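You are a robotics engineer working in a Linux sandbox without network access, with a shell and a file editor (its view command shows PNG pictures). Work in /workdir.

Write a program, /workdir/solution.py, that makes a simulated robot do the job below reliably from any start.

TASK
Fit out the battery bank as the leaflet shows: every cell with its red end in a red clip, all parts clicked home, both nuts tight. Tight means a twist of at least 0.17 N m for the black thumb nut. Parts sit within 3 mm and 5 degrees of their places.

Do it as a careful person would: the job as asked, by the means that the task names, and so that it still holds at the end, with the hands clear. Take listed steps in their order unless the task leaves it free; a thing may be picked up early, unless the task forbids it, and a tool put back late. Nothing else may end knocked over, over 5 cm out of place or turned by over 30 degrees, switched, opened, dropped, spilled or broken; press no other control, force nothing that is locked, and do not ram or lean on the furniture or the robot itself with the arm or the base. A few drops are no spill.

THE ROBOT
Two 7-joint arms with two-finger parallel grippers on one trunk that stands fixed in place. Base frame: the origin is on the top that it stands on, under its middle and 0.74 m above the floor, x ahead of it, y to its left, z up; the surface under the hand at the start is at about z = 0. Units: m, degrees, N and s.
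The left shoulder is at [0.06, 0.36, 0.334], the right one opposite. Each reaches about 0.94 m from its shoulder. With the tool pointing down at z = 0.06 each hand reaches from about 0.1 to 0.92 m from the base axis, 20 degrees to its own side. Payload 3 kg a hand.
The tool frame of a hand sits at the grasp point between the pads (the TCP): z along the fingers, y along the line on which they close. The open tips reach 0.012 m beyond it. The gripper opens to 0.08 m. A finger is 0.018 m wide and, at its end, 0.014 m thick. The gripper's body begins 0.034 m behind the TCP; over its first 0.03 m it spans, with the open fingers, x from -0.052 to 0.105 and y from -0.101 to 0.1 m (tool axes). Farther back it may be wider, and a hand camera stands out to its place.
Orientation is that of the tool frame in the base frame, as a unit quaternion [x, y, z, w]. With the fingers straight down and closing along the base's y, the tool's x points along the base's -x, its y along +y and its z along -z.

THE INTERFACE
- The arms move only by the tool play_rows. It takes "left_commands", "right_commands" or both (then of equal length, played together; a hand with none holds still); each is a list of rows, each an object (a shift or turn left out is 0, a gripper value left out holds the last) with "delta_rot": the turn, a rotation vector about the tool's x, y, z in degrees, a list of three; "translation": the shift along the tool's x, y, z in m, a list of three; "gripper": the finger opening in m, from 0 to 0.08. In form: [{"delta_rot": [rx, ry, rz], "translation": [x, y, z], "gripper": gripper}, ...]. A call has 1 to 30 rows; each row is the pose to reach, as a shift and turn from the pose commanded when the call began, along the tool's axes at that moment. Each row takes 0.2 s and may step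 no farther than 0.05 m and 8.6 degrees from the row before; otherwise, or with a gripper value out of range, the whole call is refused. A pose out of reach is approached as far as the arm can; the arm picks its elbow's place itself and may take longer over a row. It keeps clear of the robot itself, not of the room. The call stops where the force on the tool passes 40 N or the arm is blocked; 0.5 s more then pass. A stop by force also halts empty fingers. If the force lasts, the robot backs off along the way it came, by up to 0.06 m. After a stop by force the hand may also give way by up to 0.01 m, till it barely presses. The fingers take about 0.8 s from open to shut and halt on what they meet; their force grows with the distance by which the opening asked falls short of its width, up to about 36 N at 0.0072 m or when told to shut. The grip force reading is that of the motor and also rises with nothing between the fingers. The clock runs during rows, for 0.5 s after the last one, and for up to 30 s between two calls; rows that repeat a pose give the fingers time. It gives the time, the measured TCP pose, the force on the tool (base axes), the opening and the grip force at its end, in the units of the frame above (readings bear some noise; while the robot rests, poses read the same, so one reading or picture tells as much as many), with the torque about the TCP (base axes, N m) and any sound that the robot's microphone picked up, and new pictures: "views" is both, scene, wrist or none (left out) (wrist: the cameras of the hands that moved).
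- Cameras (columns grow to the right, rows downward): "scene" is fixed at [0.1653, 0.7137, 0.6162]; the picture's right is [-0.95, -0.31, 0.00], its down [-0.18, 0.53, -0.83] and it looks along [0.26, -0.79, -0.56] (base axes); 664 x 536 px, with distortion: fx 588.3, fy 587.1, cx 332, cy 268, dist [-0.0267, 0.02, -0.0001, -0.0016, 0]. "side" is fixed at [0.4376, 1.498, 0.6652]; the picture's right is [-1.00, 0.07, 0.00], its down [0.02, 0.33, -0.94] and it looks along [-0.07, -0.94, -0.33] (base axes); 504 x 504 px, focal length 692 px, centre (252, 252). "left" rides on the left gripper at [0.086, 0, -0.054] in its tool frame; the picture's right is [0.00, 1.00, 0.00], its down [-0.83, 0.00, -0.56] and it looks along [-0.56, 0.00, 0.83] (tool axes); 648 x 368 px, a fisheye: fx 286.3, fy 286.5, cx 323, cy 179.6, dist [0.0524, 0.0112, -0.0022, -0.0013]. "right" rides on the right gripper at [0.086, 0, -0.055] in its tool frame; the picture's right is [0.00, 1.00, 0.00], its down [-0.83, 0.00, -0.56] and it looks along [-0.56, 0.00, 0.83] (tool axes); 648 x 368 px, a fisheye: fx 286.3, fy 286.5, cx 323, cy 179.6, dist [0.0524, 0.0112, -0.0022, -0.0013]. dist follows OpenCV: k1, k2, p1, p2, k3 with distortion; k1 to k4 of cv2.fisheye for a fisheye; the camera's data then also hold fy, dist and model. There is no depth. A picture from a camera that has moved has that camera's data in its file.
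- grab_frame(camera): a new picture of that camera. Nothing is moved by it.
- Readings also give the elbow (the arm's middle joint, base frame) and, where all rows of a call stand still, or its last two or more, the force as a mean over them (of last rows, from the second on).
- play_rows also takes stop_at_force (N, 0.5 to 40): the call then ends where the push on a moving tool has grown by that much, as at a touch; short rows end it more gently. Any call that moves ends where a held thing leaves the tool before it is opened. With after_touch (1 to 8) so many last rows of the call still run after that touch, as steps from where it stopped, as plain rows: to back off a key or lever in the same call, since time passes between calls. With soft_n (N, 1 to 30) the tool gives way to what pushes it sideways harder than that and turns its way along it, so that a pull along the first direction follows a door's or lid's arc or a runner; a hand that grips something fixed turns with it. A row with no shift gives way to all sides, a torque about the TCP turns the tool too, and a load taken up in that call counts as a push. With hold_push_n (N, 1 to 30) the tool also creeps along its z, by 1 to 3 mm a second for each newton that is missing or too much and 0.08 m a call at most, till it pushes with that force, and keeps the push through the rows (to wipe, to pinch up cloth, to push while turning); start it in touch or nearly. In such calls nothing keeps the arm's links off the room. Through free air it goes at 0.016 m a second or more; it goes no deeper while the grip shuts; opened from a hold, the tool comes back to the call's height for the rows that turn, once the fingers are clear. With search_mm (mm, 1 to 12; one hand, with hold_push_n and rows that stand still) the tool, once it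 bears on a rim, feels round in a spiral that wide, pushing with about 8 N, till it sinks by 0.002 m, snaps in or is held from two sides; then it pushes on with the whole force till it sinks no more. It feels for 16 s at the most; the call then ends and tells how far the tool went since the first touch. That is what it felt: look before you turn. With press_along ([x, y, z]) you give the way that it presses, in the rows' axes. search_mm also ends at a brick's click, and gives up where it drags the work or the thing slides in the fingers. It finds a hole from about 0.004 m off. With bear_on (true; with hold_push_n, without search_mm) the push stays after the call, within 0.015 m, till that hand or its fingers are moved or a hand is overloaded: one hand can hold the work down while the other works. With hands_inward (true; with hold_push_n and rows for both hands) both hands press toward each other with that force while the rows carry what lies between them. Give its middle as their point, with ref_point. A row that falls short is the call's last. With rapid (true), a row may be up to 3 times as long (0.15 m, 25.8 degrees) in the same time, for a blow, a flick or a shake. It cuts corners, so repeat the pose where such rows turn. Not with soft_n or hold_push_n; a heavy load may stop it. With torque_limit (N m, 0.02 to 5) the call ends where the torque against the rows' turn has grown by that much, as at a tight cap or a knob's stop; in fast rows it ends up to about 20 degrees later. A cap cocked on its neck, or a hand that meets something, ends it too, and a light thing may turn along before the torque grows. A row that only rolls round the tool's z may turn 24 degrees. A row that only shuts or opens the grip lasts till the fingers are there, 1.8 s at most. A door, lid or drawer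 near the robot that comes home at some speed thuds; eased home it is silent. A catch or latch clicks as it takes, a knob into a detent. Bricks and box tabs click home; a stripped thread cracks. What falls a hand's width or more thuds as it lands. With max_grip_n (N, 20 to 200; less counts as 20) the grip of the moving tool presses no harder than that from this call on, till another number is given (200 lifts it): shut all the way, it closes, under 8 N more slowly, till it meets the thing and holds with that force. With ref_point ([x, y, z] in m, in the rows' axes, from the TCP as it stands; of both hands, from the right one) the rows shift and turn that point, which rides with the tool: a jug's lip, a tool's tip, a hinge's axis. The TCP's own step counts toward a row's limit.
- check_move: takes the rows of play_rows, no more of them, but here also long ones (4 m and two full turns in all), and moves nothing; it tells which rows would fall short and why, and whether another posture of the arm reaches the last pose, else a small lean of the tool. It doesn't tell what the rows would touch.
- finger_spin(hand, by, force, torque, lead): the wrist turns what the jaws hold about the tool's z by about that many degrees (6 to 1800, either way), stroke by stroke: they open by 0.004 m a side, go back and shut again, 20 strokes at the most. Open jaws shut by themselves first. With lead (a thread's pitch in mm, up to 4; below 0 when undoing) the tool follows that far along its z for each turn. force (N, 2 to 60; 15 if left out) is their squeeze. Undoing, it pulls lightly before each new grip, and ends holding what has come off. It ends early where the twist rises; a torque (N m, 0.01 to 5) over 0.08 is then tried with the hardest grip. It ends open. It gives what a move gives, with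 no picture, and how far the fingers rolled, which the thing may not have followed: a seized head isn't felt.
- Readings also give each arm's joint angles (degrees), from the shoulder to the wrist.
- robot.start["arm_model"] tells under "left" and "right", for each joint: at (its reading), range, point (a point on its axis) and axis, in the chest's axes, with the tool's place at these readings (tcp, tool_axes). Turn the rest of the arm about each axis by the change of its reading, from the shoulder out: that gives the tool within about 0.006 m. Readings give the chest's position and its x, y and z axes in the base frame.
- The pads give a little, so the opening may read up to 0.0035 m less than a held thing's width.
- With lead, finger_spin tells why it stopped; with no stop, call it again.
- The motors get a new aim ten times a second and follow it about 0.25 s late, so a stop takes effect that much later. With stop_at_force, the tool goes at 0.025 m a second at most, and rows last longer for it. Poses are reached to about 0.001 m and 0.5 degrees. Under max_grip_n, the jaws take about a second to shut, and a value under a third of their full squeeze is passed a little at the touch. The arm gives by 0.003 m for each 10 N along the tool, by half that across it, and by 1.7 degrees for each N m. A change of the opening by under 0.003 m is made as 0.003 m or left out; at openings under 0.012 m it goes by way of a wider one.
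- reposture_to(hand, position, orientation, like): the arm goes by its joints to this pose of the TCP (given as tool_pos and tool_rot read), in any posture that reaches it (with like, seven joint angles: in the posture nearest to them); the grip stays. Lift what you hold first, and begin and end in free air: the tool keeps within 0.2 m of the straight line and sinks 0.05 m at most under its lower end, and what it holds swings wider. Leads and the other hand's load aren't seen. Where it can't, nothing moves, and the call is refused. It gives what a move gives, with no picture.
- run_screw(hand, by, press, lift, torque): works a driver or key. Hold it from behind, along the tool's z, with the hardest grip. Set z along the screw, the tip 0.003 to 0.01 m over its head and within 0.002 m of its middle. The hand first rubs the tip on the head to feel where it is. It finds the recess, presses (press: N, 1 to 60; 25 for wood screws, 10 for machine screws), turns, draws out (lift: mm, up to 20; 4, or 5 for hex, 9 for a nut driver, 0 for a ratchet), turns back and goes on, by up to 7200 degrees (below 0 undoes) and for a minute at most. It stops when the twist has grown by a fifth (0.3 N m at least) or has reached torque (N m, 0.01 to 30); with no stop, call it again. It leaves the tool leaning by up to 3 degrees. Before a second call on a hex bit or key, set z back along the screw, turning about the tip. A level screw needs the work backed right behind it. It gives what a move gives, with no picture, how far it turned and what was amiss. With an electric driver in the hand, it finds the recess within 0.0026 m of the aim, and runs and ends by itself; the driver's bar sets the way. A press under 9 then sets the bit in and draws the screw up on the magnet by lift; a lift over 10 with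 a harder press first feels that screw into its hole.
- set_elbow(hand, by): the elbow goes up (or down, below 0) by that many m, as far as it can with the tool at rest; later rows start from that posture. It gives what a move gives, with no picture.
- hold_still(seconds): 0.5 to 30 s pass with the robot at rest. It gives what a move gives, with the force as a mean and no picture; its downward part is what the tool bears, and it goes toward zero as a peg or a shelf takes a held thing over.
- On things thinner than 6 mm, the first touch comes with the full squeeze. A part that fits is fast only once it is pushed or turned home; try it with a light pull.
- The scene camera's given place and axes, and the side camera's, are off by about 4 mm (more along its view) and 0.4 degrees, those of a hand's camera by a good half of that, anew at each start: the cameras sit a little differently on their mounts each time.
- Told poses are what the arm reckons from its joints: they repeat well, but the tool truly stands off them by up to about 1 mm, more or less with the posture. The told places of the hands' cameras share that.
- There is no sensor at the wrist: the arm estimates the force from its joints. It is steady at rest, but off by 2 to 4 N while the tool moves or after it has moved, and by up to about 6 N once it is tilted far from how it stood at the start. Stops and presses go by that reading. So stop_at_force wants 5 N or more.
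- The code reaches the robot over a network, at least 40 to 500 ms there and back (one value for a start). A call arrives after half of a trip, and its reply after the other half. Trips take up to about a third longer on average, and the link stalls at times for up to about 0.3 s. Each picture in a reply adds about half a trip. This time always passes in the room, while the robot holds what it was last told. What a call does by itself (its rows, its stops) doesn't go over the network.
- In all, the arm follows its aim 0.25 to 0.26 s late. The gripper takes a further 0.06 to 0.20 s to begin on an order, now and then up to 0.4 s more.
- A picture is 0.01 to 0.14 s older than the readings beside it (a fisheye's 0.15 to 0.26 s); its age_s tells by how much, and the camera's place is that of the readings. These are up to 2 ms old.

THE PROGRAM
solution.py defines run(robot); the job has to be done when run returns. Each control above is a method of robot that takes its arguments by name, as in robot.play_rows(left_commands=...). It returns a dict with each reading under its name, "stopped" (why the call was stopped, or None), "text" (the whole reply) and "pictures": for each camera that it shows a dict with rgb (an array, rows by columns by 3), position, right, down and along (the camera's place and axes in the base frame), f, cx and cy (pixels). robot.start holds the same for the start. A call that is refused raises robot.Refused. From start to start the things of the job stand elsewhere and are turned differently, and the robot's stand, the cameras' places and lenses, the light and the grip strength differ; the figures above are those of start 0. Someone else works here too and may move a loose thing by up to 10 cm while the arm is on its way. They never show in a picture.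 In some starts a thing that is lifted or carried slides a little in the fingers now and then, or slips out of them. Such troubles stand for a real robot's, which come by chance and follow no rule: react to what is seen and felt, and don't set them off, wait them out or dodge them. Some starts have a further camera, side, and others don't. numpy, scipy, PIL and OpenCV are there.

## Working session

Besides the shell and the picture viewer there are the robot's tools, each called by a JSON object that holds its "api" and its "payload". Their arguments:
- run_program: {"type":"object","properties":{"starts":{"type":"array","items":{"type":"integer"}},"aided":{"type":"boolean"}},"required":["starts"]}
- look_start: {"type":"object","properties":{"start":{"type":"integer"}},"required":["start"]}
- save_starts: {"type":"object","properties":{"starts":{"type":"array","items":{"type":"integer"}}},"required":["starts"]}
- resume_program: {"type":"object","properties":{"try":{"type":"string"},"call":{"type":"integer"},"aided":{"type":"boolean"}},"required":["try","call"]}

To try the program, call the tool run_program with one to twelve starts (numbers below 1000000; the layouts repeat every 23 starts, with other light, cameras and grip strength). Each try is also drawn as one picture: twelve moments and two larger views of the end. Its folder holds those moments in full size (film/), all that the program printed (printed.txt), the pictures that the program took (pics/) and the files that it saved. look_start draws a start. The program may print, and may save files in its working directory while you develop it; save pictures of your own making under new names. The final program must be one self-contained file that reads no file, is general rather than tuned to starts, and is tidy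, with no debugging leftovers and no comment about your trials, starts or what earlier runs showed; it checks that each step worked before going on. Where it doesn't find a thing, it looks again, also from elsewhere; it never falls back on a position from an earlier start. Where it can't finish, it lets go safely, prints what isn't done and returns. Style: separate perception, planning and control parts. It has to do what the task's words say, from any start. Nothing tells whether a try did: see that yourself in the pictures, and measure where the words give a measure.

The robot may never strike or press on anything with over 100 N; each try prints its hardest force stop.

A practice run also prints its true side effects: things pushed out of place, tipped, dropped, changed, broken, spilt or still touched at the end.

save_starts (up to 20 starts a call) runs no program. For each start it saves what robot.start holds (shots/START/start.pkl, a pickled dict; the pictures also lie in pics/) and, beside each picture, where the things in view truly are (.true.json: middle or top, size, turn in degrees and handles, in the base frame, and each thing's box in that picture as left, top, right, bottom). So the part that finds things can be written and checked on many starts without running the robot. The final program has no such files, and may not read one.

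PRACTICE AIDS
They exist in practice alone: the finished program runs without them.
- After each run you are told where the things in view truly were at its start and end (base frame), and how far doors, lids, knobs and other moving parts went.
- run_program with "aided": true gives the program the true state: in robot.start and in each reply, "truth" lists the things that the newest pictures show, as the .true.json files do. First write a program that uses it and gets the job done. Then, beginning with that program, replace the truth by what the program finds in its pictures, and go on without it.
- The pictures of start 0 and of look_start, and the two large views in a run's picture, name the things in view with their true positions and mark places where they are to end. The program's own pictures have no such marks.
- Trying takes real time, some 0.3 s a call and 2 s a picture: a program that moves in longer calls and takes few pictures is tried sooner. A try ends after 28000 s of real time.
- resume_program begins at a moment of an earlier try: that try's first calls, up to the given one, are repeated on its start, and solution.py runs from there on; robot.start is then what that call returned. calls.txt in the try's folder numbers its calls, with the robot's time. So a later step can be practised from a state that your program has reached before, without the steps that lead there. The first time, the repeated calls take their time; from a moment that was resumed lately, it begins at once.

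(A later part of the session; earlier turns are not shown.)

```bash
cd /workdir; cat src/10_geometry.py src/20_shapes.py src/22_parts.py src/30_camera.py
```

```text
# ======================================================================================
# Geometry
# ======================================================================================

MM = 0.001
EX, EY, EZ = np.eye(3)


def unit(v):
    v = np.asarray(v, float)
    return v / (np.linalg.norm(v, axis=-1, keepdims=True) + 1e-12)


def frame(position=(0, 0, 0), rotation=None):
    """A rigid transform as a 4 x 4 matrix."""
    T = np.eye(4)
    T[:3, 3] = position
    if rotation is not None:
        T[:3, :3] = rotation
    return T


def shift(x=0.0, y=0.0, z=0.0):
    return frame((x, y, z))


def turn(axis, degrees):
    return twist(np.r_[0, 0, 0, unit(axis) * np.radians(degrees)])


def twist(v):
    """The transform of a shift v[:3] and a rotation vector v[3:]."""
    return frame(v[:3], cv2.Rodrigues(np.asarray(v[3:6], float))[0])


def untwist(T):
    return np.r_[T[:3, 3], Rotation.from_matrix(T[:3, :3]).as_rotvec()]


def inv(T):
    return frame(-T[:3, 3] @ T[:3, :3], T[:3, :3].T)


def apply(T, points):
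    return np.asarray(points, float) @ T[:3, :3].T + T[:3, 3]


def moved(T, offset):
    """T shifted along the axes of the frame that it is given in."""
    return frame(T[:3, 3] + offset, T[:3, :3])


def aimed(position, z, y):
    """The frame with the z axis given and its y axis as near to y as can be."""
    z = unit(z)
    x = unit(np.cross(y, z))
    return frame(position, np.c_[x, np.cross(z, x), z])


def gap(A, B):
    """The distance (m) and the angle (degrees) between two frames."""
    d = untwist(inv(A) @ B)
    return np.linalg.norm(d[:3]), np.degrees(np.linalg.norm(d[3:]))
# ======================================================================================
# Shapes
# ======================================================================================

class Solid:
    """A convex prism (sizes in mm): a ring of corners drawn out along one axis, its edges rounded off."""

    def __init__(self, ring, centre, length, axis, tag, rounding=0.0, colour=None):
        n = len(ring)
        self.tag, self.rounding, self.smooth, self.colour = tag, rounding * MM, n > 4, colour
        half = length / 2 - rounding
        order = np.roll([0, 1, 2], axis - 2)
        self.corners = (np.r_[np.c_[ring, np.full(n, -half)], np.c_[ring, np.full(n, half)]][:, order]
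                        + centre) * MM
        sides = unit(np.roll(ring, -1, 0) - ring) @ np.array([[0, -1], [1, 0]])
        self.normals = np.r_[np.c_[sides, np.zeros(n)], [-EZ, EZ]][:, order]
        self.offsets = (self.corners @ self.normals.T).max(0) + self.rounding
        # Each edge: its two corners, then the face on its left and on its right as seen from outside.
        self.edges = np.array([row for i in range(n) for row in (
            (i, (i + 1) % n, i, n), (i, i + n, (i - 1) % n, i), (i + n, (i + 1) % n + n, n + 1, i))])
        self.low = self.corners.min(0) - self.rounding
        self.high = self.corners.max(0) + self.rounding
        self.slack = (self.high - self.low) * 0.04 * self.smooth * (np.arange(3) != axis)
        self.middle, self.size = (self.low + self.high) / 2, self.high - self.low

    def skin(self, spacing):
        """Points spread over the surface: rows of point, normal and area (mm2)."""
        rows = []
        for face, normal in enumerate(self.normals):
            edges = self.edges[(self.edges[:, 2:] == face).any(1)]
            corners = self.corners[np.unique(edges[:, :2])]
            across = unit(self.corners[edges[0, 1]] - self.corners[edges[0, 0]])
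            axes = np.array([across, np.cross(normal, across)])
            size = np.ptp(corners @ axes.T, axis=0) + 2 * self.rounding * (not self.smooth)
            counts = np.maximum(np.round(size / spacing), 1)
            grid = np.stack(np.meshgrid(*[(np.arange(n) + 0.5) / n - 0.5 for n in counts]), -1).reshape(-1, 2)
            points = corners.mean(0) + normal * self.rounding + grid * size @ axes
            points = points[(points @ self.normals.T - self.offsets).max(1) < 1e-5]
            rows += [np.r_[point, normal, np.prod(size / counts) / MM ** 2] for point in points]
        return np.array(rows)


def block(centre, size, tag="body", rounding=0.0, colour=None):
    x, y = np.array(size[:2]) / 2 - rounding
    return Solid(np.array([(x, y), (-x, y), (-x, -y), (x, -y)]), centre, size[2], 2, tag, rounding, colour)


def rod(centre, diameter, length, axis=2, tag="body", sides=24, rounding=0.0, colour=None):
    a = np.linspace(0, 2 * np.pi, sides, endpoint=False)
    radius = (diameter / 2 - rounding) * 2 / (1 + np.cos(np.pi / sides))
    return Solid(np.c_[np.cos(a), np.sin(a)] * radius, centre, length, axis, tag, rounding, colour)


class Shape:
    """Solids that make up one rigid thing, with sample points along their edges."""

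    def __init__(self, solids, spacing=1.5):
        self.solids = list(solids)
        self.normals = np.concatenate([s.normals for s in self.solids])
        self.offsets = np.concatenate([s.offsets for s in self.solids])
        self.first = np.cumsum([0] + [len(s.normals) for s in self.solids[:-1]])
        self.corners = np.concatenate([s.corners for s in self.solids])
        self.padding = np.concatenate([np.full(len(s.corners), s.rounding) for s in self.solids])
        rows = []
        for index, s in enumerate(self.solids):
            for a, b, left, right in s.edges:
                span = s.corners[b] - s.corners[a]
                length = np.linalg.norm(span)
                sharp = s.normals[left] @ s.normals[right] < 0.5
                if s.tag == "clear" or (length < 1.2 * MM and not s.smooth):
                    continue
                count = max(1, int(round(length / (spacing * MM))))
                rows += [np.r_[s.corners[a] + span * (k + 0.5) / count, span / length, s.normals[left],
                               s.normals[right], s.rounding, sharp, index] for k in range(count)]
        rows = np.array(rows)
        self.points, self.tangents, self.left, self.right = (rows[:, k:k + 3] for k in (0, 3, 6, 9))
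        self.rounding, self.sharp, self.owner = rows[:, 12], rows[:, 13] > 0, rows[:, 14].astype(int)
        self.tags = np.array([s.tag for s in self.solids])[self.owner]

    def hides(self, points, eye):
        """For each point and solid: whether the solid lies between the point and the eye."""
        near = points @ self.normals.T - self.offsets
        far = self.normals @ eye - self.offsets
        cross = near / (near - far + 1e-15)
        enter = np.where(near > 0, np.where(far > 0, 2.0, cross), 0.0)
        leave = np.where((near <= 0) & (far > 0), cross, 1.0)
        return np.maximum.reduceat(enter, self.first, 1) < np.minimum.reduceat(leave, self.first, 1)

    def visible_edges(self, eye):
        """Edge samples in sight of an eye (shape frame): index, point, outward normal, is-outline."""
        sight = eye - self.points
        left, right = (self.left * sight).sum(1) > 0, (self.right * sight).sum(1) > 0
        outline = left != right
        index = np.flatnonzero(outline | (left & right & self.sharp))
        sight, outline = unit(sight[index]), outline[index]
        outward = unit(np.cross(self.tangents[index], sight))
        between = unit(self.left[index] + self.right[index])
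        outward[(outward * between).sum(1) < 0] *= -1
        points = self.points[index] + self.rounding[index, None] * np.where(outline[:, None], outward, between)
        hidden = self.hides(points + sight * 0.4 * MM, eye)
        hidden[np.arange(len(index)), self.owner[index]] = False
        free = ~hidden.any(1)
        return index[free], points[free], outward[free], outline[free]

    def skin(self):
        """Points over the outer surface: point, normal, area and the number of their solid."""
        rows = [np.c_[skin, np.full(len(skin), index)] for index, s in enumerate(self.solids) if s.tag != "clear"
                for skin in [s.skin((2.5 if s.size.min() > 8 * MM else 1.6) * MM)]]
        rows = np.concatenate(rows)
        inside = np.maximum.reduceat((rows[:, :3] + 1e-5 * rows[:, 3:6]) @ self.normals.T - self.offsets, self.first, 1) < 0
        rows = rows[~inside.any(1)]
        return rows[:, :3], rows[:, 3:6], rows[:, 6], rows[:, 7].astype(int)

    def lowest(self, pose):
        """The height of the lowest point at this pose."""
        return (apply(pose, self.corners)[:, 2] - self.padding).min()

    def boxes(self, pose, tags=None):
        """Boxes that stand for the solids at this pose."""
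        return [box(pose, s.low + s.slack, s.high - s.slack) for s in self.solids
                if (s.tag in tags if tags else s.tag != "print")]


def box(pose, low, high):
    """An oriented box as a 5 x 3 array: its three axes, its centre and its half sizes."""
    low, high = np.asarray(low, float), np.asarray(high, float)
    return np.r_[pose[:3, :3].T, [apply(pose, (low + high) / 2)], [(high - low) / 2]]


def box_mm(pose, x, y, z):
    return box(pose, *(np.array([x, y, z]).T * MM))
# ======================================================================================
# The things of the job (mm). A part's frame is upright when the part is in its place; the
# board's frame lies on the bench under the middle of the six cells, with the fuses toward -x.
# ======================================================================================

class Kind:
    """A kind of part: its shape, its colour and the turns that leave it the same.

    Each pinch is a closing axis with the middle and size of the box whose two faces the pads may touch.
    The sketch is a few plain solids about the part's middle that stand for it in a first search.
    """

    def __init__(self, name, solids, colour, pinches=None, twins=(np.eye(4),), sketch=None):
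        self.name, self.colour, self.twins = name, colour, np.array(twins)
        self.shape = Shape(solids)
        bodies = [s for s in solids if s.tag == "body"]
        self.pinches = pinches or [(axis, s.middle / MM, s.size / MM) for s in bodies for axis in (0, 1)]
        self.middle = (np.min([s.low for s in bodies], 0) + np.max([s.high for s in bodies], 0)) / 2
        self.sketch = sketch or [block((0, 0, 0), bodies[0].size / MM)]
        self.size = np.ptp(np.concatenate([s.corners for s in self.sketch]), axis=0)
        self.radius = np.linalg.norm(self.shape.corners - self.middle, axis=1).max()
        self.pinned = any(s.tag == "pin" for s in solids)
        self.looks = 3 if self.pinned else 1


def turns_about(axis, count):
    return [turn(axis, 360 * k / count) for k in range(count)]


def pins(*rows):
    return [block((x, y, -5), (a, b, 10), "pin", colour="metal") for x, y, a, b in rows]


def prints(height, *rows, colour="other"):
    return [block((x, y, height), (a, b, 0.1), "print", colour=colour) for x, y, a, b in rows]


def fuse(colour):
    return Kind(colour + " fuse", [block((0, 0, 11), (29, 9, 22), rounding=0.5),
                                   *pins((-8.5, 0, 8.3, 1.5), (8.5, 0, 8.3, 1.5))],
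                colour, twins=turns_about(EZ, 2))


def relay(colour):
    return Kind(colour + " relay", [block((0, 0, 13), (28, 28, 26), rounding=0.5),
                                    *pins((4, -8, 6.4, 1.4), (4, 8, 6.4, 1.4), (-8, 0, 1.4, 6.4)),
                                    *prints(26, (-8.5, 0, 5.3, 23))],
                colour)


CELL = Kind("cell", [rod((0, 7.75, 0), 21.2, 54, 1, rounding=0.9), rod((0, -27, 0), 21.2, 15.5, 1, rounding=0.9, colour="red")],
            "teal", [(0, (0, 0, 0), (21.2, 66, 2)), (1, (0, 0, 0), (13, 69.5, 13))], turns_about(EY, 24),
            [rod((0, 7.75, 0), 21.2, 54, 1, sides=8), rod((0, -27, 0), 21.2, 15.5, 1, sides=8, colour="red")])
COVER = Kind("cover", [block((0, 0, 12.5), (12.6, 59.5, 19), rounding=1.8), block((0, 0, 1.5), (104, 212, 3), "clear")],
             "orange", [(0, (0, 0, 12.5), (12.6, 18, 19))], turns_about(EZ, 2))
NUT = Kind("nut", [rod((0, 0, 10.5), 23.6, 11), rod((0, 0, 2.5), 11, 5, tag="hub"), rod((0, 0, 16), 9.9, 0.1, tag="print", colour="other")],
           "black", [(0, (0, 0, 10.5), (23.6, 2, 11)), (2, (0, 0, 8), (11, 11, 16))], turns_about(EZ, 12),
           [rod((0, 0, 0), 23.6, 11, sides=8)])
METER = Kind("volt meter", [block((0, 0, 9), (26, 48, 18), rounding=0.8), *pins((4, -11, 4, 12), (-4, 11, 4, 4)),
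                            *prints(18, (2.9, 0, 14.2, 40.4), colour="white")], "white")
CHARGER = Kind("charging module", [block((0, 0, 10), (26, 40, 20), rounding=0.8), *pins((4, 9, 4, 12), (-4, -9, 4, 4)),
                                   *prints(20, (3.9, -9.3, 7.8, 14.8), (3.9, 9.3, 7.8, 14.8))], "green")
LINK = Kind("isolator link", [block((0, 0, 6), (30, 16, 12), rounding=1), block((0, 0, 21), (22, 12, 18), rounding=2.5),
                              *pins((-8, 0, 4, 4), (8, 0, 4, 4))],
            "red", twins=turns_about(EZ, 2), sketch=[block((0, 0, 0), (27.5, 14, 29))])

SOCKET_TOP = 27.0
# Plug-in parts in the leaflet's order: kind, the socket's middle and its size.
SOCKETS = [(relay("black"), (32, -137.8), (34, 34)), (relay("purple"), (32, -186.6), (34, 34)),
           (METER, (-26, -162), (30, 54)), (CHARGER, (-86, -162), (30, 46)),
           (fuse("yellow"), (-86, 80), (37.5, 18)), (fuse("green"), (-86, 50), (37.5, 18)),
           (fuse("orange"), (-86, 20), (37.5, 18)), (fuse("blue"), (-86, -10), (37.5, 18)),
           (LINK, (-86, -64), (37.5, 24))]
CELL_PLACES = [(x, y) for y in (-40, 40) for x in (0, -36, 36)]
STUDS = [(0, -94), (0, 94)]
# All steps in the leaflet's order: kind and place.
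STEPS = ([(CELL, (x, y, 29)) for x, y in CELL_PLACES] + [(COVER, (0, 0, 48))]
         + [(NUT, (x, y, 51)) for x, y in STUDS] + [(kind, (x, y, SOCKET_TOP)) for kind, (x, y), _ in SOCKETS])

BOARD_TOP = 15.0
BOARD = Shape([block((-30, -53.5, BOARD_TOP / 2), (188, 330, BOARD_TOP), "plate")]
              + [block((x, y, (SOCKET_TOP + BOARD_TOP) / 2), (a, b, SOCKET_TOP - BOARD_TOP), "socket")
                 for _, (x, y), (a, b) in SOCKETS]
              + [block((0, y + side * 24.5, 25), (101, 6, 19), "clip") for y in (-40, 40) for side in (-1, 1)]
              + [block((0, y + side * 37.5, 28), (82, 4, 24), "clip") for y in (-40, 40) for side in (-1, 1)]
              + [rod((x, y, 32), 13, 32, tag="post", sides=12) for x, y in STUDS]
              + [rod((x, y, 57), 6, 18, tag="post", sides=12) for x, y in STUDS], spacing=4)
# The white marks between the clips: x, y, and whether the mark is a plus.
MARKS = [(x, y, plus) for x in (-36, 0, 36) for y, plus in ((51, False), (29, True), (-29, False), (-51, True))]

# The fittings beside the board, and the zones round it that the arms stay out of.
FITTINGS = Shape([block((14.5, 192.5, 3.5), (241, 95, 7), "rack"), block((17.5, -318.5, 8.5), (255, 133, 17), "stand")]
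                 + [block((14.5, 193 + side * 24, 13), (225, 6, 12), "pegs") for side in (-1, 1)], spacing=4)
WORK_AREA = ((-370, 390), (-582, 295))
TALLEST_PART = 36
KEEP_OUT = [((402, 900), (-900, 1500), (0, 1500)), ((-700, 900), (-900, -590), (0, 1500)),
            ((-130, 410), (300, 1500), (0, 110)), ((230, 410), (355, 1500), (0, 310)), ((-900, -375), (-600, 1500), (-20, 1))]
# The leaflet's frame lies at the middle of its foot, with x toward its back.
LEAFLET_WIDTH, LEAFLET_HEIGHT, LEAFLET_LEAN = 425, 308, 20
# ======================================================================================
# Perception: pictures
# ======================================================================================

def ray_depths(eye, rays, boxes, balls):
    """How far each ray goes till it enters each box, then each ball; infinite where it doesn't."""
    start = np.einsum("mij,mj->mi", boxes[:, :3], eye - boxes[:, 3]).astype(np.float32)
    pace = 1 / (rays @ boxes[:, :3].reshape(-1, 3).T + 1e-12).astype(np.float32).reshape(len(rays), -1, 3)
    middle, half = -start * pace, boxes[:, 4].astype(np.float32) * np.abs(pace)
    enter, leave = (middle - half).max(2), (middle + half).min(2)
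    ahead = rays @ (balls[:, :3] - eye).T
    inside = balls[:, 3] ** 2 - ((balls[:, :3] - eye) ** 2).sum(1) + ahead ** 2
    depths = np.c_[np.where(enter < leave, enter, -1), np.where(inside > 0, ahead - np.sqrt(np.abs(inside)), -1)]
    return np.where(depths > 0, depths, np.inf)


def remembered(method):
    """Keeps the results of a function of a view with that view."""
    @functools.wraps(method)
    def wrapper(view, *arguments):
        key = (method.__name__, *arguments)
        if key not in view.cache:
            view.cache[key] = method(view, *arguments)
        return view.cache[key]
    return wrapper


# What the known things in a picture look like: like the bench, of no colour, or of any colour.
WOODEN, GREY, MOTLEY = range(3)


class View:
    """A picture with the camera that took it, and the boxes and balls of the known things before it."""

    def __init__(self, picture, hand=None):
        self.hand = hand
        self.rgb = np.asarray(picture["rgb"], np.float32)
        self.height, self.width = self.rgb.shape[:2]
        self.focal = np.array([picture["f"], picture.get("fy", picture["f"])])
        self.centre = np.array([picture["cx"], picture["cy"]]) - 0.5
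        self.fisheye = picture.get("model") == "fisheye"
        self.dist = np.asarray(picture.get("dist", np.zeros(5)), float)
        u, _, v = np.linalg.svd(np.c_[picture["right"], picture["down"], picture["along"]])
        self.pose = self.told = frame(picture["position"], u @ v)
        self.hands, self.balls = [], np.zeros((0, 4))
        self.boxes, self.tones = np.zeros((0, 5, 3)), np.zeros(0, int)
        self.cache = {}

    def place(self, correction, offset):
        """Puts the camera where it truly is, given how it sits on its mount and how far its arm reads off."""
        self.pose = moved(self.told @ correction, offset)

    @property
    def eye(self):
        return self.pose[:3, 3]

    def project(self, points, pose=None):
        pose = self.pose if pose is None else pose
        c = (np.asarray(points, float) - pose[:3, 3]) @ pose[:3, :3]
        k = self.dist
        if self.fisheye:
            r = np.hypot(c[..., 0], c[..., 1]) + 1e-12
            angle = np.minimum(np.arctan2(r, c[..., 2]), 1.5)
            a2 = angle * angle
            plane = c[..., :2] * (angle * (1 + a2 * (k[0] + a2 * (k[1] + a2 * (k[2] + a2 * k[3])))) / r)[..., None]
        else:
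            plane = c[..., :2] / np.maximum(c[..., 2:], 1e-3)
            r2 = np.minimum((plane ** 2).sum(-1, keepdims=True), 1.5)
            plane = plane * (1 + r2 * (k[0] + r2 * k[1]) + 2 * plane @ k[[3, 2]][:, None]) + r2 * k[[3, 2]]
        return plane * self.focal + self.centre

    def rays(self, pixels):
        """Unit directions (base frame) of a hand camera's pixels."""
        plane = (np.asarray(pixels, float) - self.centre) / self.focal
        r = np.linalg.norm(plane, axis=-1, keepdims=True) + 1e-12
        angle, k = r, self.dist
        for _ in range(6):
            a2 = angle * angle
            angle = r / (1 + a2 * (k[0] + a2 * (k[1] + a2 * (k[2] + a2 * k[3]))))
        return np.concatenate([plane / r * np.sin(angle), np.cos(angle)], -1) @ self.pose[:3, :3].T

    def on_level(self, pixels, height):
        """Where the rays of these pixels meet a level plane."""
        rays = self.rays(pixels)
        return self.eye + rays * (height - self.eye[2]) / np.minimum(rays[..., 2:], -1e-3)

    def inside(self, pixels, border=3):
        within = ((pixels >= border) & (pixels < np.array([self.width, self.height]) - 1 - border)).all(-1)
        return within & (np.linalg.norm(pixels - self.centre, axis=-1) < 0.49 * self.width if self.fisheye else True)

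    def sees(self, points):
        """Which points are in the picture and behind none of the known things."""
        free = self.inside(self.project(points))
        if len(self.boxes) and free.any():
            sight = points[free] - self.eye
            depths = ray_depths(self.eye, unit(sight), self.boxes, self.balls).min(1)
            free[free] = depths > np.linalg.norm(sight, axis=1) - 0.0015
        return free

    @remembered
    def backdrop(self):
        """Per pixel: how far off the first known thing is, and its tone."""
        stride = 4
        pixels = np.stack(np.meshgrid(np.arange(0, self.width, stride), np.arange(0, self.height, stride)), -1) + 1.5
        depths = ray_depths(self.eye, self.rays(pixels.reshape(-1, 2)), self.boxes, self.balls)
        depth = np.where(self.inside(pixels, 0), depths.min(1).reshape(pixels.shape[:2]), 0)
        tone = np.r_[self.tones, np.full(len(self.balls), GREY)][depths.argmin(1)].reshape(depth.shape)
        grown = (-cv2.dilate(-np.minimum(depth, 9).astype(np.float32), None),
                 cv2.dilate(np.where(depth < 9, tone, WOODEN).astype(np.uint8), None))
        return [cv2.resize(a, (self.width, self.height), interpolation=cv2.INTER_NEAREST) for a in grown]

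    def sample(self, pixels, image=None):
        image = self.rgb if image is None else image
        flat = pixels.reshape(-1, 2).astype(np.float32)
        grid = np.r_[flat, np.zeros((-len(flat) % 1024, 2), np.float32)].reshape(-1, 1024, 2)
        values = cv2.remap(image, grid, None, cv2.INTER_LINEAR, borderMode=cv2.BORDER_REPLICATE)
        return values.reshape((-1,) + image.shape[2:])[:len(flat)].reshape(pixels.shape[:-1] + image.shape[2:])

    def plan(self, pose, xs, ys, height, image=None):
        """The picture laid out on a level grid of the given frame, and where it is valid."""
        grid = np.stack(np.broadcast_arrays(xs[:, None], ys[None, :], height), -1)
        pixels = self.project(apply(pose, grid))
        return self.sample(pixels, image), self.inside(pixels)

    def paint(self, shape, pose, mask=None, tags=None):
        """Adds the pixels that a shape covers to a mask."""
        mask = np.zeros((self.height, self.width), np.uint8) if mask is None else mask
        steps = np.linspace(0, 1, 6)[:, None, None]
        for s in shape.solids:
            if tags is None or s.tag in tags:
                middle = (s.low + s.high) / 2
                corners = s.corners + np.sign(s.corners - middle) * s.rounding * 0.7
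                points = corners[s.edges[:, 0]] * steps + corners[s.edges[:, 1]] * (1 - steps)
                pixels = self.project(apply(pose, points.reshape(-1, 3)))
                cv2.fillConvexPoly(mask, cv2.convexHull(np.round(pixels * 8).astype(np.int32)), 1, shift=3)
        return mask

    @remembered
    def gradients(self):
        """The colour gradients (along columns, along rows) and the level that a true edge exceeds."""
        soft = cv2.GaussianBlur(self.rgb, (0, 0), 0.8)
        gx, gy = (cv2.Scharr(soft, -1, a, b, scale=1 / 32) for a, b in ((1, 0), (0, 1)))
        grain = np.percentile(np.linalg.norm(gx, axis=2)[40:-40, 80:-80], 40)
        return gx, gy, (1.7 * grain + 0.018 * cv2.blur(soft.mean(2), (7, 7))).astype(np.float32)
```

```bash
cd /workdir; cat src/31_colour.py src/32_fit.py src/36_poses.py
```

```text
# ======================================================================================
# Perception: colours
# ======================================================================================

# A hue is the logarithms of red over green and of blue over green. Each colour runs along a line
# of hues, from pale in a glare to deep in the shade.
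HUES = {"wood": [(0.2, -0.31), (0.37, -0.65)], "grey": [(-0.03, -0.2), (0.0, 0.0), (0.12, -0.18)],
        "teal": [(-0.3, -0.05), (-1.6, -0.03)], "blue": [(-0.1, 0.25), (-0.3, 0.45), (-0.9, 0.62)],
        "green": [(-0.15, -0.24), (-0.45, -0.55), (-1.2, -0.9)], "purple": [(0.2, 0.2), (0.6, 0.75)],
        "red": [(0.6, -0.1), (1.1, -0.17), (1.7, -0.4)], "yellow": [(0.14, -0.55), (0.23, -0.95), (0.26, -2.2)],
        "orange": [(0.36, -0.25), (0.62, -0.6), (0.75, -1.05), (0.82, -1.8)]}
WOOD_HUE = np.array([0.255, -0.4])


@functools.cache
def hue_table(colour):
    """For a grid of hues: from -1 (plainly another colour) to 1 (plainly this one)."""
    grid = np.stack(np.meshgrid(*[np.linspace(-2.5, 2.5, 251)] * 2), -1)
    away = {}
    for name, line in HUES.items():
        points = np.concatenate([np.linspace(a, b, 30) for a, b in zip(line, line[1:])])
        away[name] = KDTree(points).query(grid)[0]
    own = np.minimum(away.pop("wood"), away.pop("grey")) if colour == "plain" else away.pop(colour)
    return np.clip((np.min(list(away.values()), 0) - own) / 0.1, -1, 1).astype(np.float32)


@remembered
def hues(view):
    """Per pixel: its hue and the logarithm of its brightness over the wood's. The wood shows the camera's cast."""
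    r, g, b = cv2.split(np.log(cv2.GaussianBlur(view.rgb, (0, 0), 0.9) + 4))
    raw = np.dstack([r - g, b - g, np.maximum(np.maximum(r, g), b)])
    some = raw[::4, ::4].reshape(-1, 3)
    wood = some[(np.abs(some[:, :2] - WOOD_HUE) < [0.13, 0.2]).all(1) & (some[:, 2] > 3.5)]
    return (raw - (np.median(wood, 0) - [*WOOD_HUE, 0] if len(wood) > 400 else [0, 0, 4.8])).astype(np.float32)


@remembered
def against_wood(view):
    """Per pixel: by how much it is paler, and by how much brighter, than the wood round it."""
    hue = hues(view)
    weight = ((evidence(view, "wood") > 0.5) & (hue[..., 2] > -1.1)).astype(np.float32)
    small = cv2.resize(np.dstack([hue * weight[..., None], weight]), None, fx=1 / 8, fy=1 / 8, interpolation=cv2.INTER_AREA)
    small = cv2.GaussianBlur(small, (0, 0), 2.5) + np.float32([*WOOD_HUE, 0, 1]) * 0.002
    apart = hue - cv2.resize(small[..., :3] / small[..., 3:], (view.width, view.height))
    return 0.84 * apart[..., 1] - 0.54 * apart[..., 0], apart[..., 2]


@remembered
def evidence(view, colour):
    """Per pixel: from -1 (it is not of this colour) to 1 (it is)."""
    if colour not in ("black", "white", "metal"):
        return cv2.remap(hue_table(colour), (hues(view)[..., :2] + 2.5) * 50, None, cv2.INTER_LINEAR,
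                         borderMode=cv2.BORDER_REPLICATE)
    paler, brighter = against_wood(view)
    pale = (paler - 0.1) / 0.05
    if colour == "white":
        fits = np.minimum(pale, (brighter + 0.65) / 0.2)
    elif colour == "black":
        fits = np.maximum(np.minimum(pale, (-0.1 - brighter) / 0.2), (-0.8 - brighter) / 0.2)
    else:
        fits = np.maximum(pale, (np.abs(brighter + 0.15) - 0.55) / 0.2)
    return np.minimum(np.clip(fits, -1, 1), evidence(view, "plain"))


def telling(view, colour, distance):
    """The pixels that can tell of a thing of this colour at this distance: nothing before it, nothing like it behind."""
    depth, tone = view.backdrop()
    return (depth > distance) & (tone < (MOTLEY if colour in HUES else GREY))
# ======================================================================================
# Perception: fitting shapes to pictures
# ======================================================================================

def edge_samples(view, shape, pose, tags=None):
    """The shape's edges as this view should show them: index, point, pixel, pixel normal, is-outline."""
    index, points, outward, outline = shape.visible_edges(apply(inv(pose), view.eye))
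    placed = apply(pose, points)
    keep = view.sees(placed) & (np.isin(shape.tags[index], tags) if tags else True)
    index, points, outward, outline, placed = (v[keep] for v in (index, points, outward, outline, placed))
    pixels = view.project(placed)
    along = view.project(placed + shape.tangents[index] @ pose[:3, :3].T * 1e-4) - pixels
    normals = unit(along[:, ::-1] * [1, -1])
    out = view.project(placed + outward @ pose[:3, :3].T * 1e-4) - pixels
    normals[(normals * out).sum(1) < 0] *= -1
    return index, points, pixels, normals, outline


def edge_strength(view, pixels, normals, offsets):
    """How clear an edge runs across each normal at each offset, as a multiple of the picture's grain."""
    gx, gy, level = view.gradients()
    along = normals[:, ::-1] * [1, -1]
    spots = (pixels[:, None, None] + offsets[None, :, None, None] * normals[:, None, None]
             + np.array([-1.0, 0.0, 1.0])[None, None, :, None] * along[:, None, None])
    x, y = view.sample(spots, gx).mean(2), view.sample(spots, gy).mean(2)
    across = np.linalg.norm(x * normals[:, None, :1] + y * normals[:, None, 1:], axis=2)
    lengthwise = np.linalg.norm(x * along[:, None, :1] + y * along[:, None, 1:], axis=2)
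    return np.maximum(across - 0.7 * lengthwise, 0) / view.sample(pixels, level)[:, None]


def nearest_edges(view, pixels, normals, reach):
    """The offset along each normal of the likeliest edge within reach, and its weight."""
    offsets = np.arange(-reach - 0.5, reach + 0.6, 0.5)
    strength = edge_strength(view, pixels, normals, offsets)
    before, here, after = strength[:, :-2], strength[:, 1:-1], strength[:, 2:]
    merit = np.where((here >= before) & (here > after) & (here > 0.8),
                     np.log(here + 0.3) * 0.6 + 3 - (offsets[1:-1] / reach) ** 2, 0)
    rows, best = np.arange(len(pixels)), merit.argmax(1)
    a, b, c = before[rows, best], here[rows, best], after[rows, best]
    found = merit[rows, best] > 0
    return (offsets[1:-1][best] + np.where(found, 0.25 * (a - c) / (a - 2 * b + c - 1e-9), 0),
            np.where(found, np.clip(b / 2.5, 0, 1), 0))


def refine(views, shape, pose, reaches=(4, 3, 2, 1.5, 1.5), prior=None, tags=None, slacks=None):
    """Moves the shape till its edges lie on those in the pictures.

    prior(pose) gives further residuals, in standard deviations. Slacks tell how far off its place each
    camera may be (m); outlines may then also show a little swollen or shrunk. Returns the pose, and
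    the poses at which the pictures show the shape.
    """
    nudges = [twist(row) for row in np.eye(6) * 1e-5]
    spreads = np.concatenate([[0.004] * 3 + [0.2] * 3] + [[slack] * 3 + [0.25] for slack in slacks or ()])
    errors = np.zeros(len(spreads))

    def as_seen(k):
        return pose @ frame(errors[6 + 4 * k:9 + 4 * k]) if slacks else pose

    for reach in reaches:
        rows, misses, weights = [np.zeros((0, len(errors)))], [np.zeros(0)], [np.zeros(0)]
        for k, view in enumerate(views):
            seen = as_seen(k)
            _, points, pixels, normals, outline = edge_samples(view, shape, seen, tags)
            if len(points):
                offsets, weight = nearest_edges(view, pixels, normals, reach)
                row = np.zeros((len(points), len(errors)))
                row[:, :6] = np.stack([((view.project(apply(seen @ nudge, points)) - pixels) * normals).sum(1)
                                       for nudge in nudges], 1) / 1e-5
                if slacks:
                    row[:, 6 + 4 * k:10 + 4 * k] = np.c_[row[:, :3], outline]
                    offsets = offsets - outline * errors[9 + 4 * k]
                rows.append(row)
                misses.append(offsets)
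                weights.append(weight * np.where(outline, 1.0, 0.5))
        rows, misses, weights = np.concatenate(rows), np.concatenate(misses), np.concatenate(weights)
        known = prior(pose) if prior else np.zeros(0)
        slopes = np.zeros((len(known), len(errors)))
        if prior:
            slopes[:, :6] = np.stack([prior(pose @ nudge) - known for nudge in nudges], 1) / 1e-5
        step = np.zeros(len(errors))
        for _ in range(4):
            w = weights / (1 + ((misses - rows @ step) / (0.35 * reach)) ** 2) / (0.5 * reach) ** 2
            normal = rows.T @ (rows * w[:, None]) + slopes.T @ slopes + np.diag(spreads ** -2)
            step = np.linalg.solve(normal, rows.T @ (w * misses) - slopes.T @ known - errors / spreads ** 2)
        pose = pose @ twist(step)
        errors[6:] += step[6:]
    return pose, [as_seen(k) for k in range(len(views))]


def support(views, shape, pose, tags=None, outline_only=False):
    """For each edge sample in sight: from -1 (the picture shows no edge there) to 1 (it does)."""
    votes = [np.zeros(0)]
    for view in views:
        _, _, pixels, normals, outline = edge_samples(view, shape, pose, tags)
        if len(pixels):
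            strength = edge_strength(view, pixels, normals, np.array([-2.2, -0.7, 0.0, 0.7, 2.2]))
            peak, flank = strength[:, 1:4].max(1), strength[:, [0, 4]].max(1)
            vote = np.clip(np.log(np.maximum(peak - 0.5 * np.maximum(flank - peak, 0), 1e-3) / 1.2) * 1.5, -1, 1)
            votes.append(vote[outline] if outline_only else vote)
    return np.concatenate(votes)


def near_pose(expected, spread):
    """A prior: the pose lies within this spread (x, y, z, then turns, in its own axes) of another."""
    back = inv(expected)
    return lambda pose: untwist(back @ pose) / spread


def covered(view, sums, solid, poses, sides=1.0):
    """For many poses at once: the sum of an evidence map over the pixels that a convex solid covers.

    The map comes summed along its rows, so a face's sum is one along its edges. Upright faces count by sides.
    """
    turns = poses[:, :3, :3]
    eyes = np.einsum("nij,ni->nj", turns, view.eye - poses[:, :3, 3])
    facing = (eyes @ solid.normals.T > solid.offsets) * np.clip(sides + 1.5 * turns[:, 2] @ solid.normals.T, sides, 1)
    sense = facing[:, solid.edges[:, 2]] - facing[:, solid.edges[:, 3]]
    which, edge = np.nonzero(sense)
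    pixels = view.project(solid.corners @ turns.swapaxes(1, 2) + poses[:, None, :3, 3])
    a, b = pixels[which, solid.edges[edge, 0]], pixels[which, solid.edges[edge, 1]]
    steps = (np.arange(6)[None, :, None] + 0.5) / 6
    values = view.sample(a[:, None] + (b - a)[:, None] * steps - [0.5, 0], sums).mean(1)
    return np.bincount(which, values * (a - b)[:, 1] * sense[which, edge], len(poses))


def climb(merit, poses, random, rounds, step, swing, axis=None):
    """Random hill climbing from many poses at once; given an axis, they turn about it alone."""
    best = merit(poses)
    tries = 16
    for scale in np.geomspace(1, 0.12, rounds):
        moves = random.normal(size=(len(poses), tries, 6)) * scale * np.array([step] * 3 + [np.radians(swing)] * 3)
        moves *= random.random(moves.shape) < 0.6
        if axis is not None:
            moves[..., 3:] = moves[..., 3:4] * axis
        trials = np.repeat(poses[:, None], tries, 1)
        trials[..., :3, 3] += moves[..., :3]
        trials[..., :3, :3] = (Rotation.from_rotvec(moves[..., 3:].reshape(-1, 3)).as_matrix()
                               .reshape(len(poses), tries, 3, 3) @ trials[..., :3, :3])
        merits = merit(trials.reshape(-1, 4, 4)).reshape(len(poses), tries)
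        rows, top = np.arange(len(poses)), merits.argmax(1)
        better = merits[rows, top] > best
        poses = np.where(better[:, None, None], trials[rows, top], poses)
        best = np.maximum(best, merits[rows, top])
    order = np.argsort(-best)
    return poses[order], best[order]


# ======================================================================================
# Perception: how a part lies
# ======================================================================================

CUBE_TURNS = np.array([frame(rotation=R) for R in Rotation.create_group("O").as_matrix()])
# How far the colours that the shade takes away can be trusted on upright faces.
SIDES = {"white": 0.25, "black": 0.6, "metal": 0.3}
# How far a part may lie from where it was grasped, in the tool's axes (m and radians).
HELD_SPREAD = np.array([0.002, 0.0012, 0.002, 0.006, 0.06, 0.006])
# How far off its reckoned place a camera may be (m).
SLACK = 0.0006


def sketch_merit(kind, views, spot):
    """A function of many frames at the part's middle: the area (mm2) of its colours that it covers, less that of others."""
    layers = []
    for view, solid in itertools.product(views, kind.sketch):
        distance, colour = np.linalg.norm(view.eye - spot), solid.colour or kind.colour
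        image = evidence(view, colour) * telling(view, colour, distance - 0.008)
        scale = np.float32((distance / view.focal[0] / MM) ** 2 / len(views))
        layers.append((view, np.cumsum(image, 1) * scale, solid, SIDES.get(colour, 1.0)))
    return lambda frames: sum(covered(view, sums, solid, frames, sides) for view, sums, solid, sides in layers)


def colour_fit(view, kind, pose):
    """The area (mm2) of the part that this view shows in the right colours less that in others, and the area in sight."""
    points, normals, areas, owners = kind.shape.skin
    eye = apply(inv(pose), view.eye)
    facing = (unit(eye - points) * normals).sum(1)
    chosen = np.flatnonzero(facing > 0.1)
    chosen = chosen[~kind.shape.hides(points[chosen] + normals[chosen] * 2e-5, eye).any(1)]
    pixels = view.project(apply(pose, points[chosen]))
    depth, tone = view.backdrop()
    column, row = np.clip(pixels, 0, [view.width - 1, view.height - 1]).round().astype(int).T
    free = view.inside(pixels) & (depth[row, column] > np.linalg.norm(points[chosen] - eye, axis=1) - 0.004)
    weights, upward = (areas * facing)[chosen] * free, normals[chosen] @ pose[2, :3]
    total = 0.0
    for index, solid in enumerate(kind.shape.solids):
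        own, colour = owners[chosen] == index, solid.colour or kind.colour
        if own.any():
            trust = np.clip(SIDES.get(colour, 1) + 1.5 * upward[own], SIDES.get(colour, 1), 1)
            votes = (-view.sample(pixels[own], evidence(view, kind.colour)) if colour == "other"
                     else view.sample(pixels[own], evidence(view, colour)))
            alike = tone[row[own], column[own]] >= (GREY if colour in SIDES else MOTLEY)
            total += weights[own] @ np.where(votes > 0, votes * ~alike, votes * trust)
    return total, weights.sum()


def likelihood(kind, views, pose):
    """How well a pose explains the pictures, in mm2 of colour or their worth in edges."""
    return (sum(colour_fit(view, kind, pose)[0] for view in views) + 3 * support(views, kind.shape, pose).sum()) / len(views)


def lookalikes(kind, pose):
    """The poses at which the part's body fills the same room, one for each way that its pins and print may lie."""
    found = []
    for T in CUBE_TURNS:
        T = frame(kind.middle) @ T @ frame(-kind.middle)
        if (np.abs(np.abs(T[:3, :3]) @ kind.size - kind.size).max() < 0.003
                and not any(np.abs(other @ kind.twins - T).max((1, 2)).min() < 1e-6 for other in found)):
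            found.append(T)
    return pose @ np.array(found)


def turned_apart(kind, a, b):
    """The degrees between two poses of a part, less any turn that leaves it the same."""
    traces = np.einsum("nij,ij->n", (a @ kind.twins)[:, :3, :3], b[:3, :3])
    return np.degrees(np.arccos(np.clip((traces.max() - 1) / 2, -1, 1)))


def on_bench(kind, pose, spread=0.0005):
    """A prior for refine: a part that comes near the bench rests on it."""
    grounded = kind.shape.lowest(pose) < 0.003
    return lambda other: np.array([kind.shape.lowest(other) / spread * grounded])


def polished(kind, views, pose):
    """The pose of a part on the bench, with due regard for the cameras' small errors."""
    return refine(views, kind.shape, pose, (3, 2, 1.5, 1.5), on_bench(kind, pose, 0.0002), slacks=[SLACK] * len(views))[0]


def rough_poses(kind, views, spot, random, count):
    """Where the part's body may be near a spot: the best pose with each of its axes upright, and leaning ones."""
    merit = sketch_merit(kind, views, spot)
    corners = np.concatenate([solid.corners for solid in kind.sketch])

    def plausible(frames):
        lowest = (frames[:, 2, :3] @ corners.T).min(1) + frames[:, 2, 3]
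        return merit(frames) - 6e4 * np.maximum(-lowest, 0) - 2e3 * np.maximum(lowest - 0.011, 0)

    poses = []
    for axis in range(4):
        frames = np.array([turn(EZ, yaw) for yaw in random.uniform(0, 360, count)])
        if axis < 3:
            frames = frames @ random.choice(CUBE_TURNS[np.abs(CUBE_TURNS[:, 2, axis]) > 0.5], count)
        else:
            frames[:, :3, :3] = Rotation.random(count, random).as_matrix()
        frames[:, :2, 3] = spot[:2] + random.normal(size=(count, 2)) * 0.005
        frames[:, 2, 3] = random.choice([0, 0, 0.01, 0.017], count) - (frames[:, 2, :3] @ corners.T).min(1)
        frames = frames[np.argsort(-plausible(frames))[:count // 25]]
        frames, merits = climb(plausible, frames, random, 12, 0.004, 18, EZ if axis < 3 else None)
        poses.append((merits[0], frames[0]))
    pivot = frame(kind.sketch[0].middle)
    frames = np.array([pose @ flip for _, pose in poses for flip in (np.eye(4), pivot @ turn(EZ, 180) @ inv(pivot))[:len(kind.sketch)]])
    frames, merits = climb(plausible, frames, random, 14, 0.003, 12)
    poses += list(zip(merits, frames))[:2]
    best = max(value for value, _ in poses)
    return [pose @ frame(-kind.middle) for value, pose in poses if value >= best - 0.35 * abs(best)]


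def fit_part(kind, views, spot, random, thorough=True):
    """Poses of a part that lies near a spot, with their likelihoods, best first."""
    def ranked(poses):
        heights = np.array([kind.shape.lowest(pose) / MM for pose in poses])
        values = ([likelihood(kind, views, pose) for pose in poses]
                  - 40 * np.maximum(-1.5 - heights, 0) - 12 * np.clip(heights - 2, 0, 5))
        return [(values[k], poses[k]) for k in np.argsort(-values)]

    def settled(pose):
        return refine(views, kind.shape, pose, (4, 3, 2, 1.5, 1.5), on_bench(kind, pose))[0]

    bodies = []
    for pose in rough_poses(kind, views, spot, random, 150 if thorough else 75):
        if thorough and kind is not LINK:
            pose = refine(views, kind.shape, pose, (4, 3, 2), tags=["body"])[0]
        if all(turned_apart(kind, other, pose) > 7 for body in bodies for other in body):
            bodies.append(lookalikes(kind, pose))
    poses = np.concatenate(bodies)
    heights = np.array([kind.shape.lowest(pose) for pose in poses])
    found = ranked(poses[heights >= min(heights.max(), -0.006)])
    if thorough:
        found = ranked([settled(pose) for _, pose in found[:7]])
        for _ in range(2):
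            middle = frame(kind.middle)
            jolts = [middle @ twist(jolt) @ inv(middle) for jolt in random.normal(size=(4, 6)) * ([0.0012] * 3 + [0.08] * 3)]
            found = sorted(found + ranked([settled(found[0][1] @ jolt) for jolt in jolts]), key=lambda fit: -fit[0])
    return found


def about_tool(tool, grasp, spread):
    """A prior: the part lies within this spread (x, y, z, then turns, in the tool's axes) of how it was grasped."""
    back = inv(tool)
    return lambda pose: untwist(back @ pose @ grasp) / spread


def fit_held(kind, views, tool, grasp, random):
    """Fits a part between the pads, first seen by the holding hand; it may have slid and turned along them.

    Returns its pose as each picture shows it, and how well the pictures bear that out (-1 to 1).
    """
    prior = about_tool(tool, grasp, HELD_SPREAD)
    slacks = [0.0002] + [2 * SLACK] * (len(views) - 1)

    def settled(pose):
        pose, seen = refine(views, kind.shape, pose, (5, 4, 3, 2, 1.5, 1.5), prior, slacks=slacks)
        votes = np.concatenate([support([view], kind.shape, own) for view, own in zip(views, seen)])
        colour = sum(colour_fit(view, kind, own)[0] for view, own in zip(views, seen)) * (kind.colour in HUES)
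        return votes.sum() + colour / 6 - 2 * np.minimum(prior(pose) ** 2, 9).sum(), pose, seen, votes.sum() / (len(votes) + 10)

    best = settled(tool @ inv(grasp))
    for scale in (1.0, 1.0, 0.5):
        jolts = random.normal(size=(5, 6)) * HELD_SPREAD * scale
        best = max([best] + [settled(tool @ twist(jolt) @ inv(tool) @ best[1]) for jolt in jolts], key=lambda fit: fit[0])
    return [best[1]] + best[2][1:], best[3]
```

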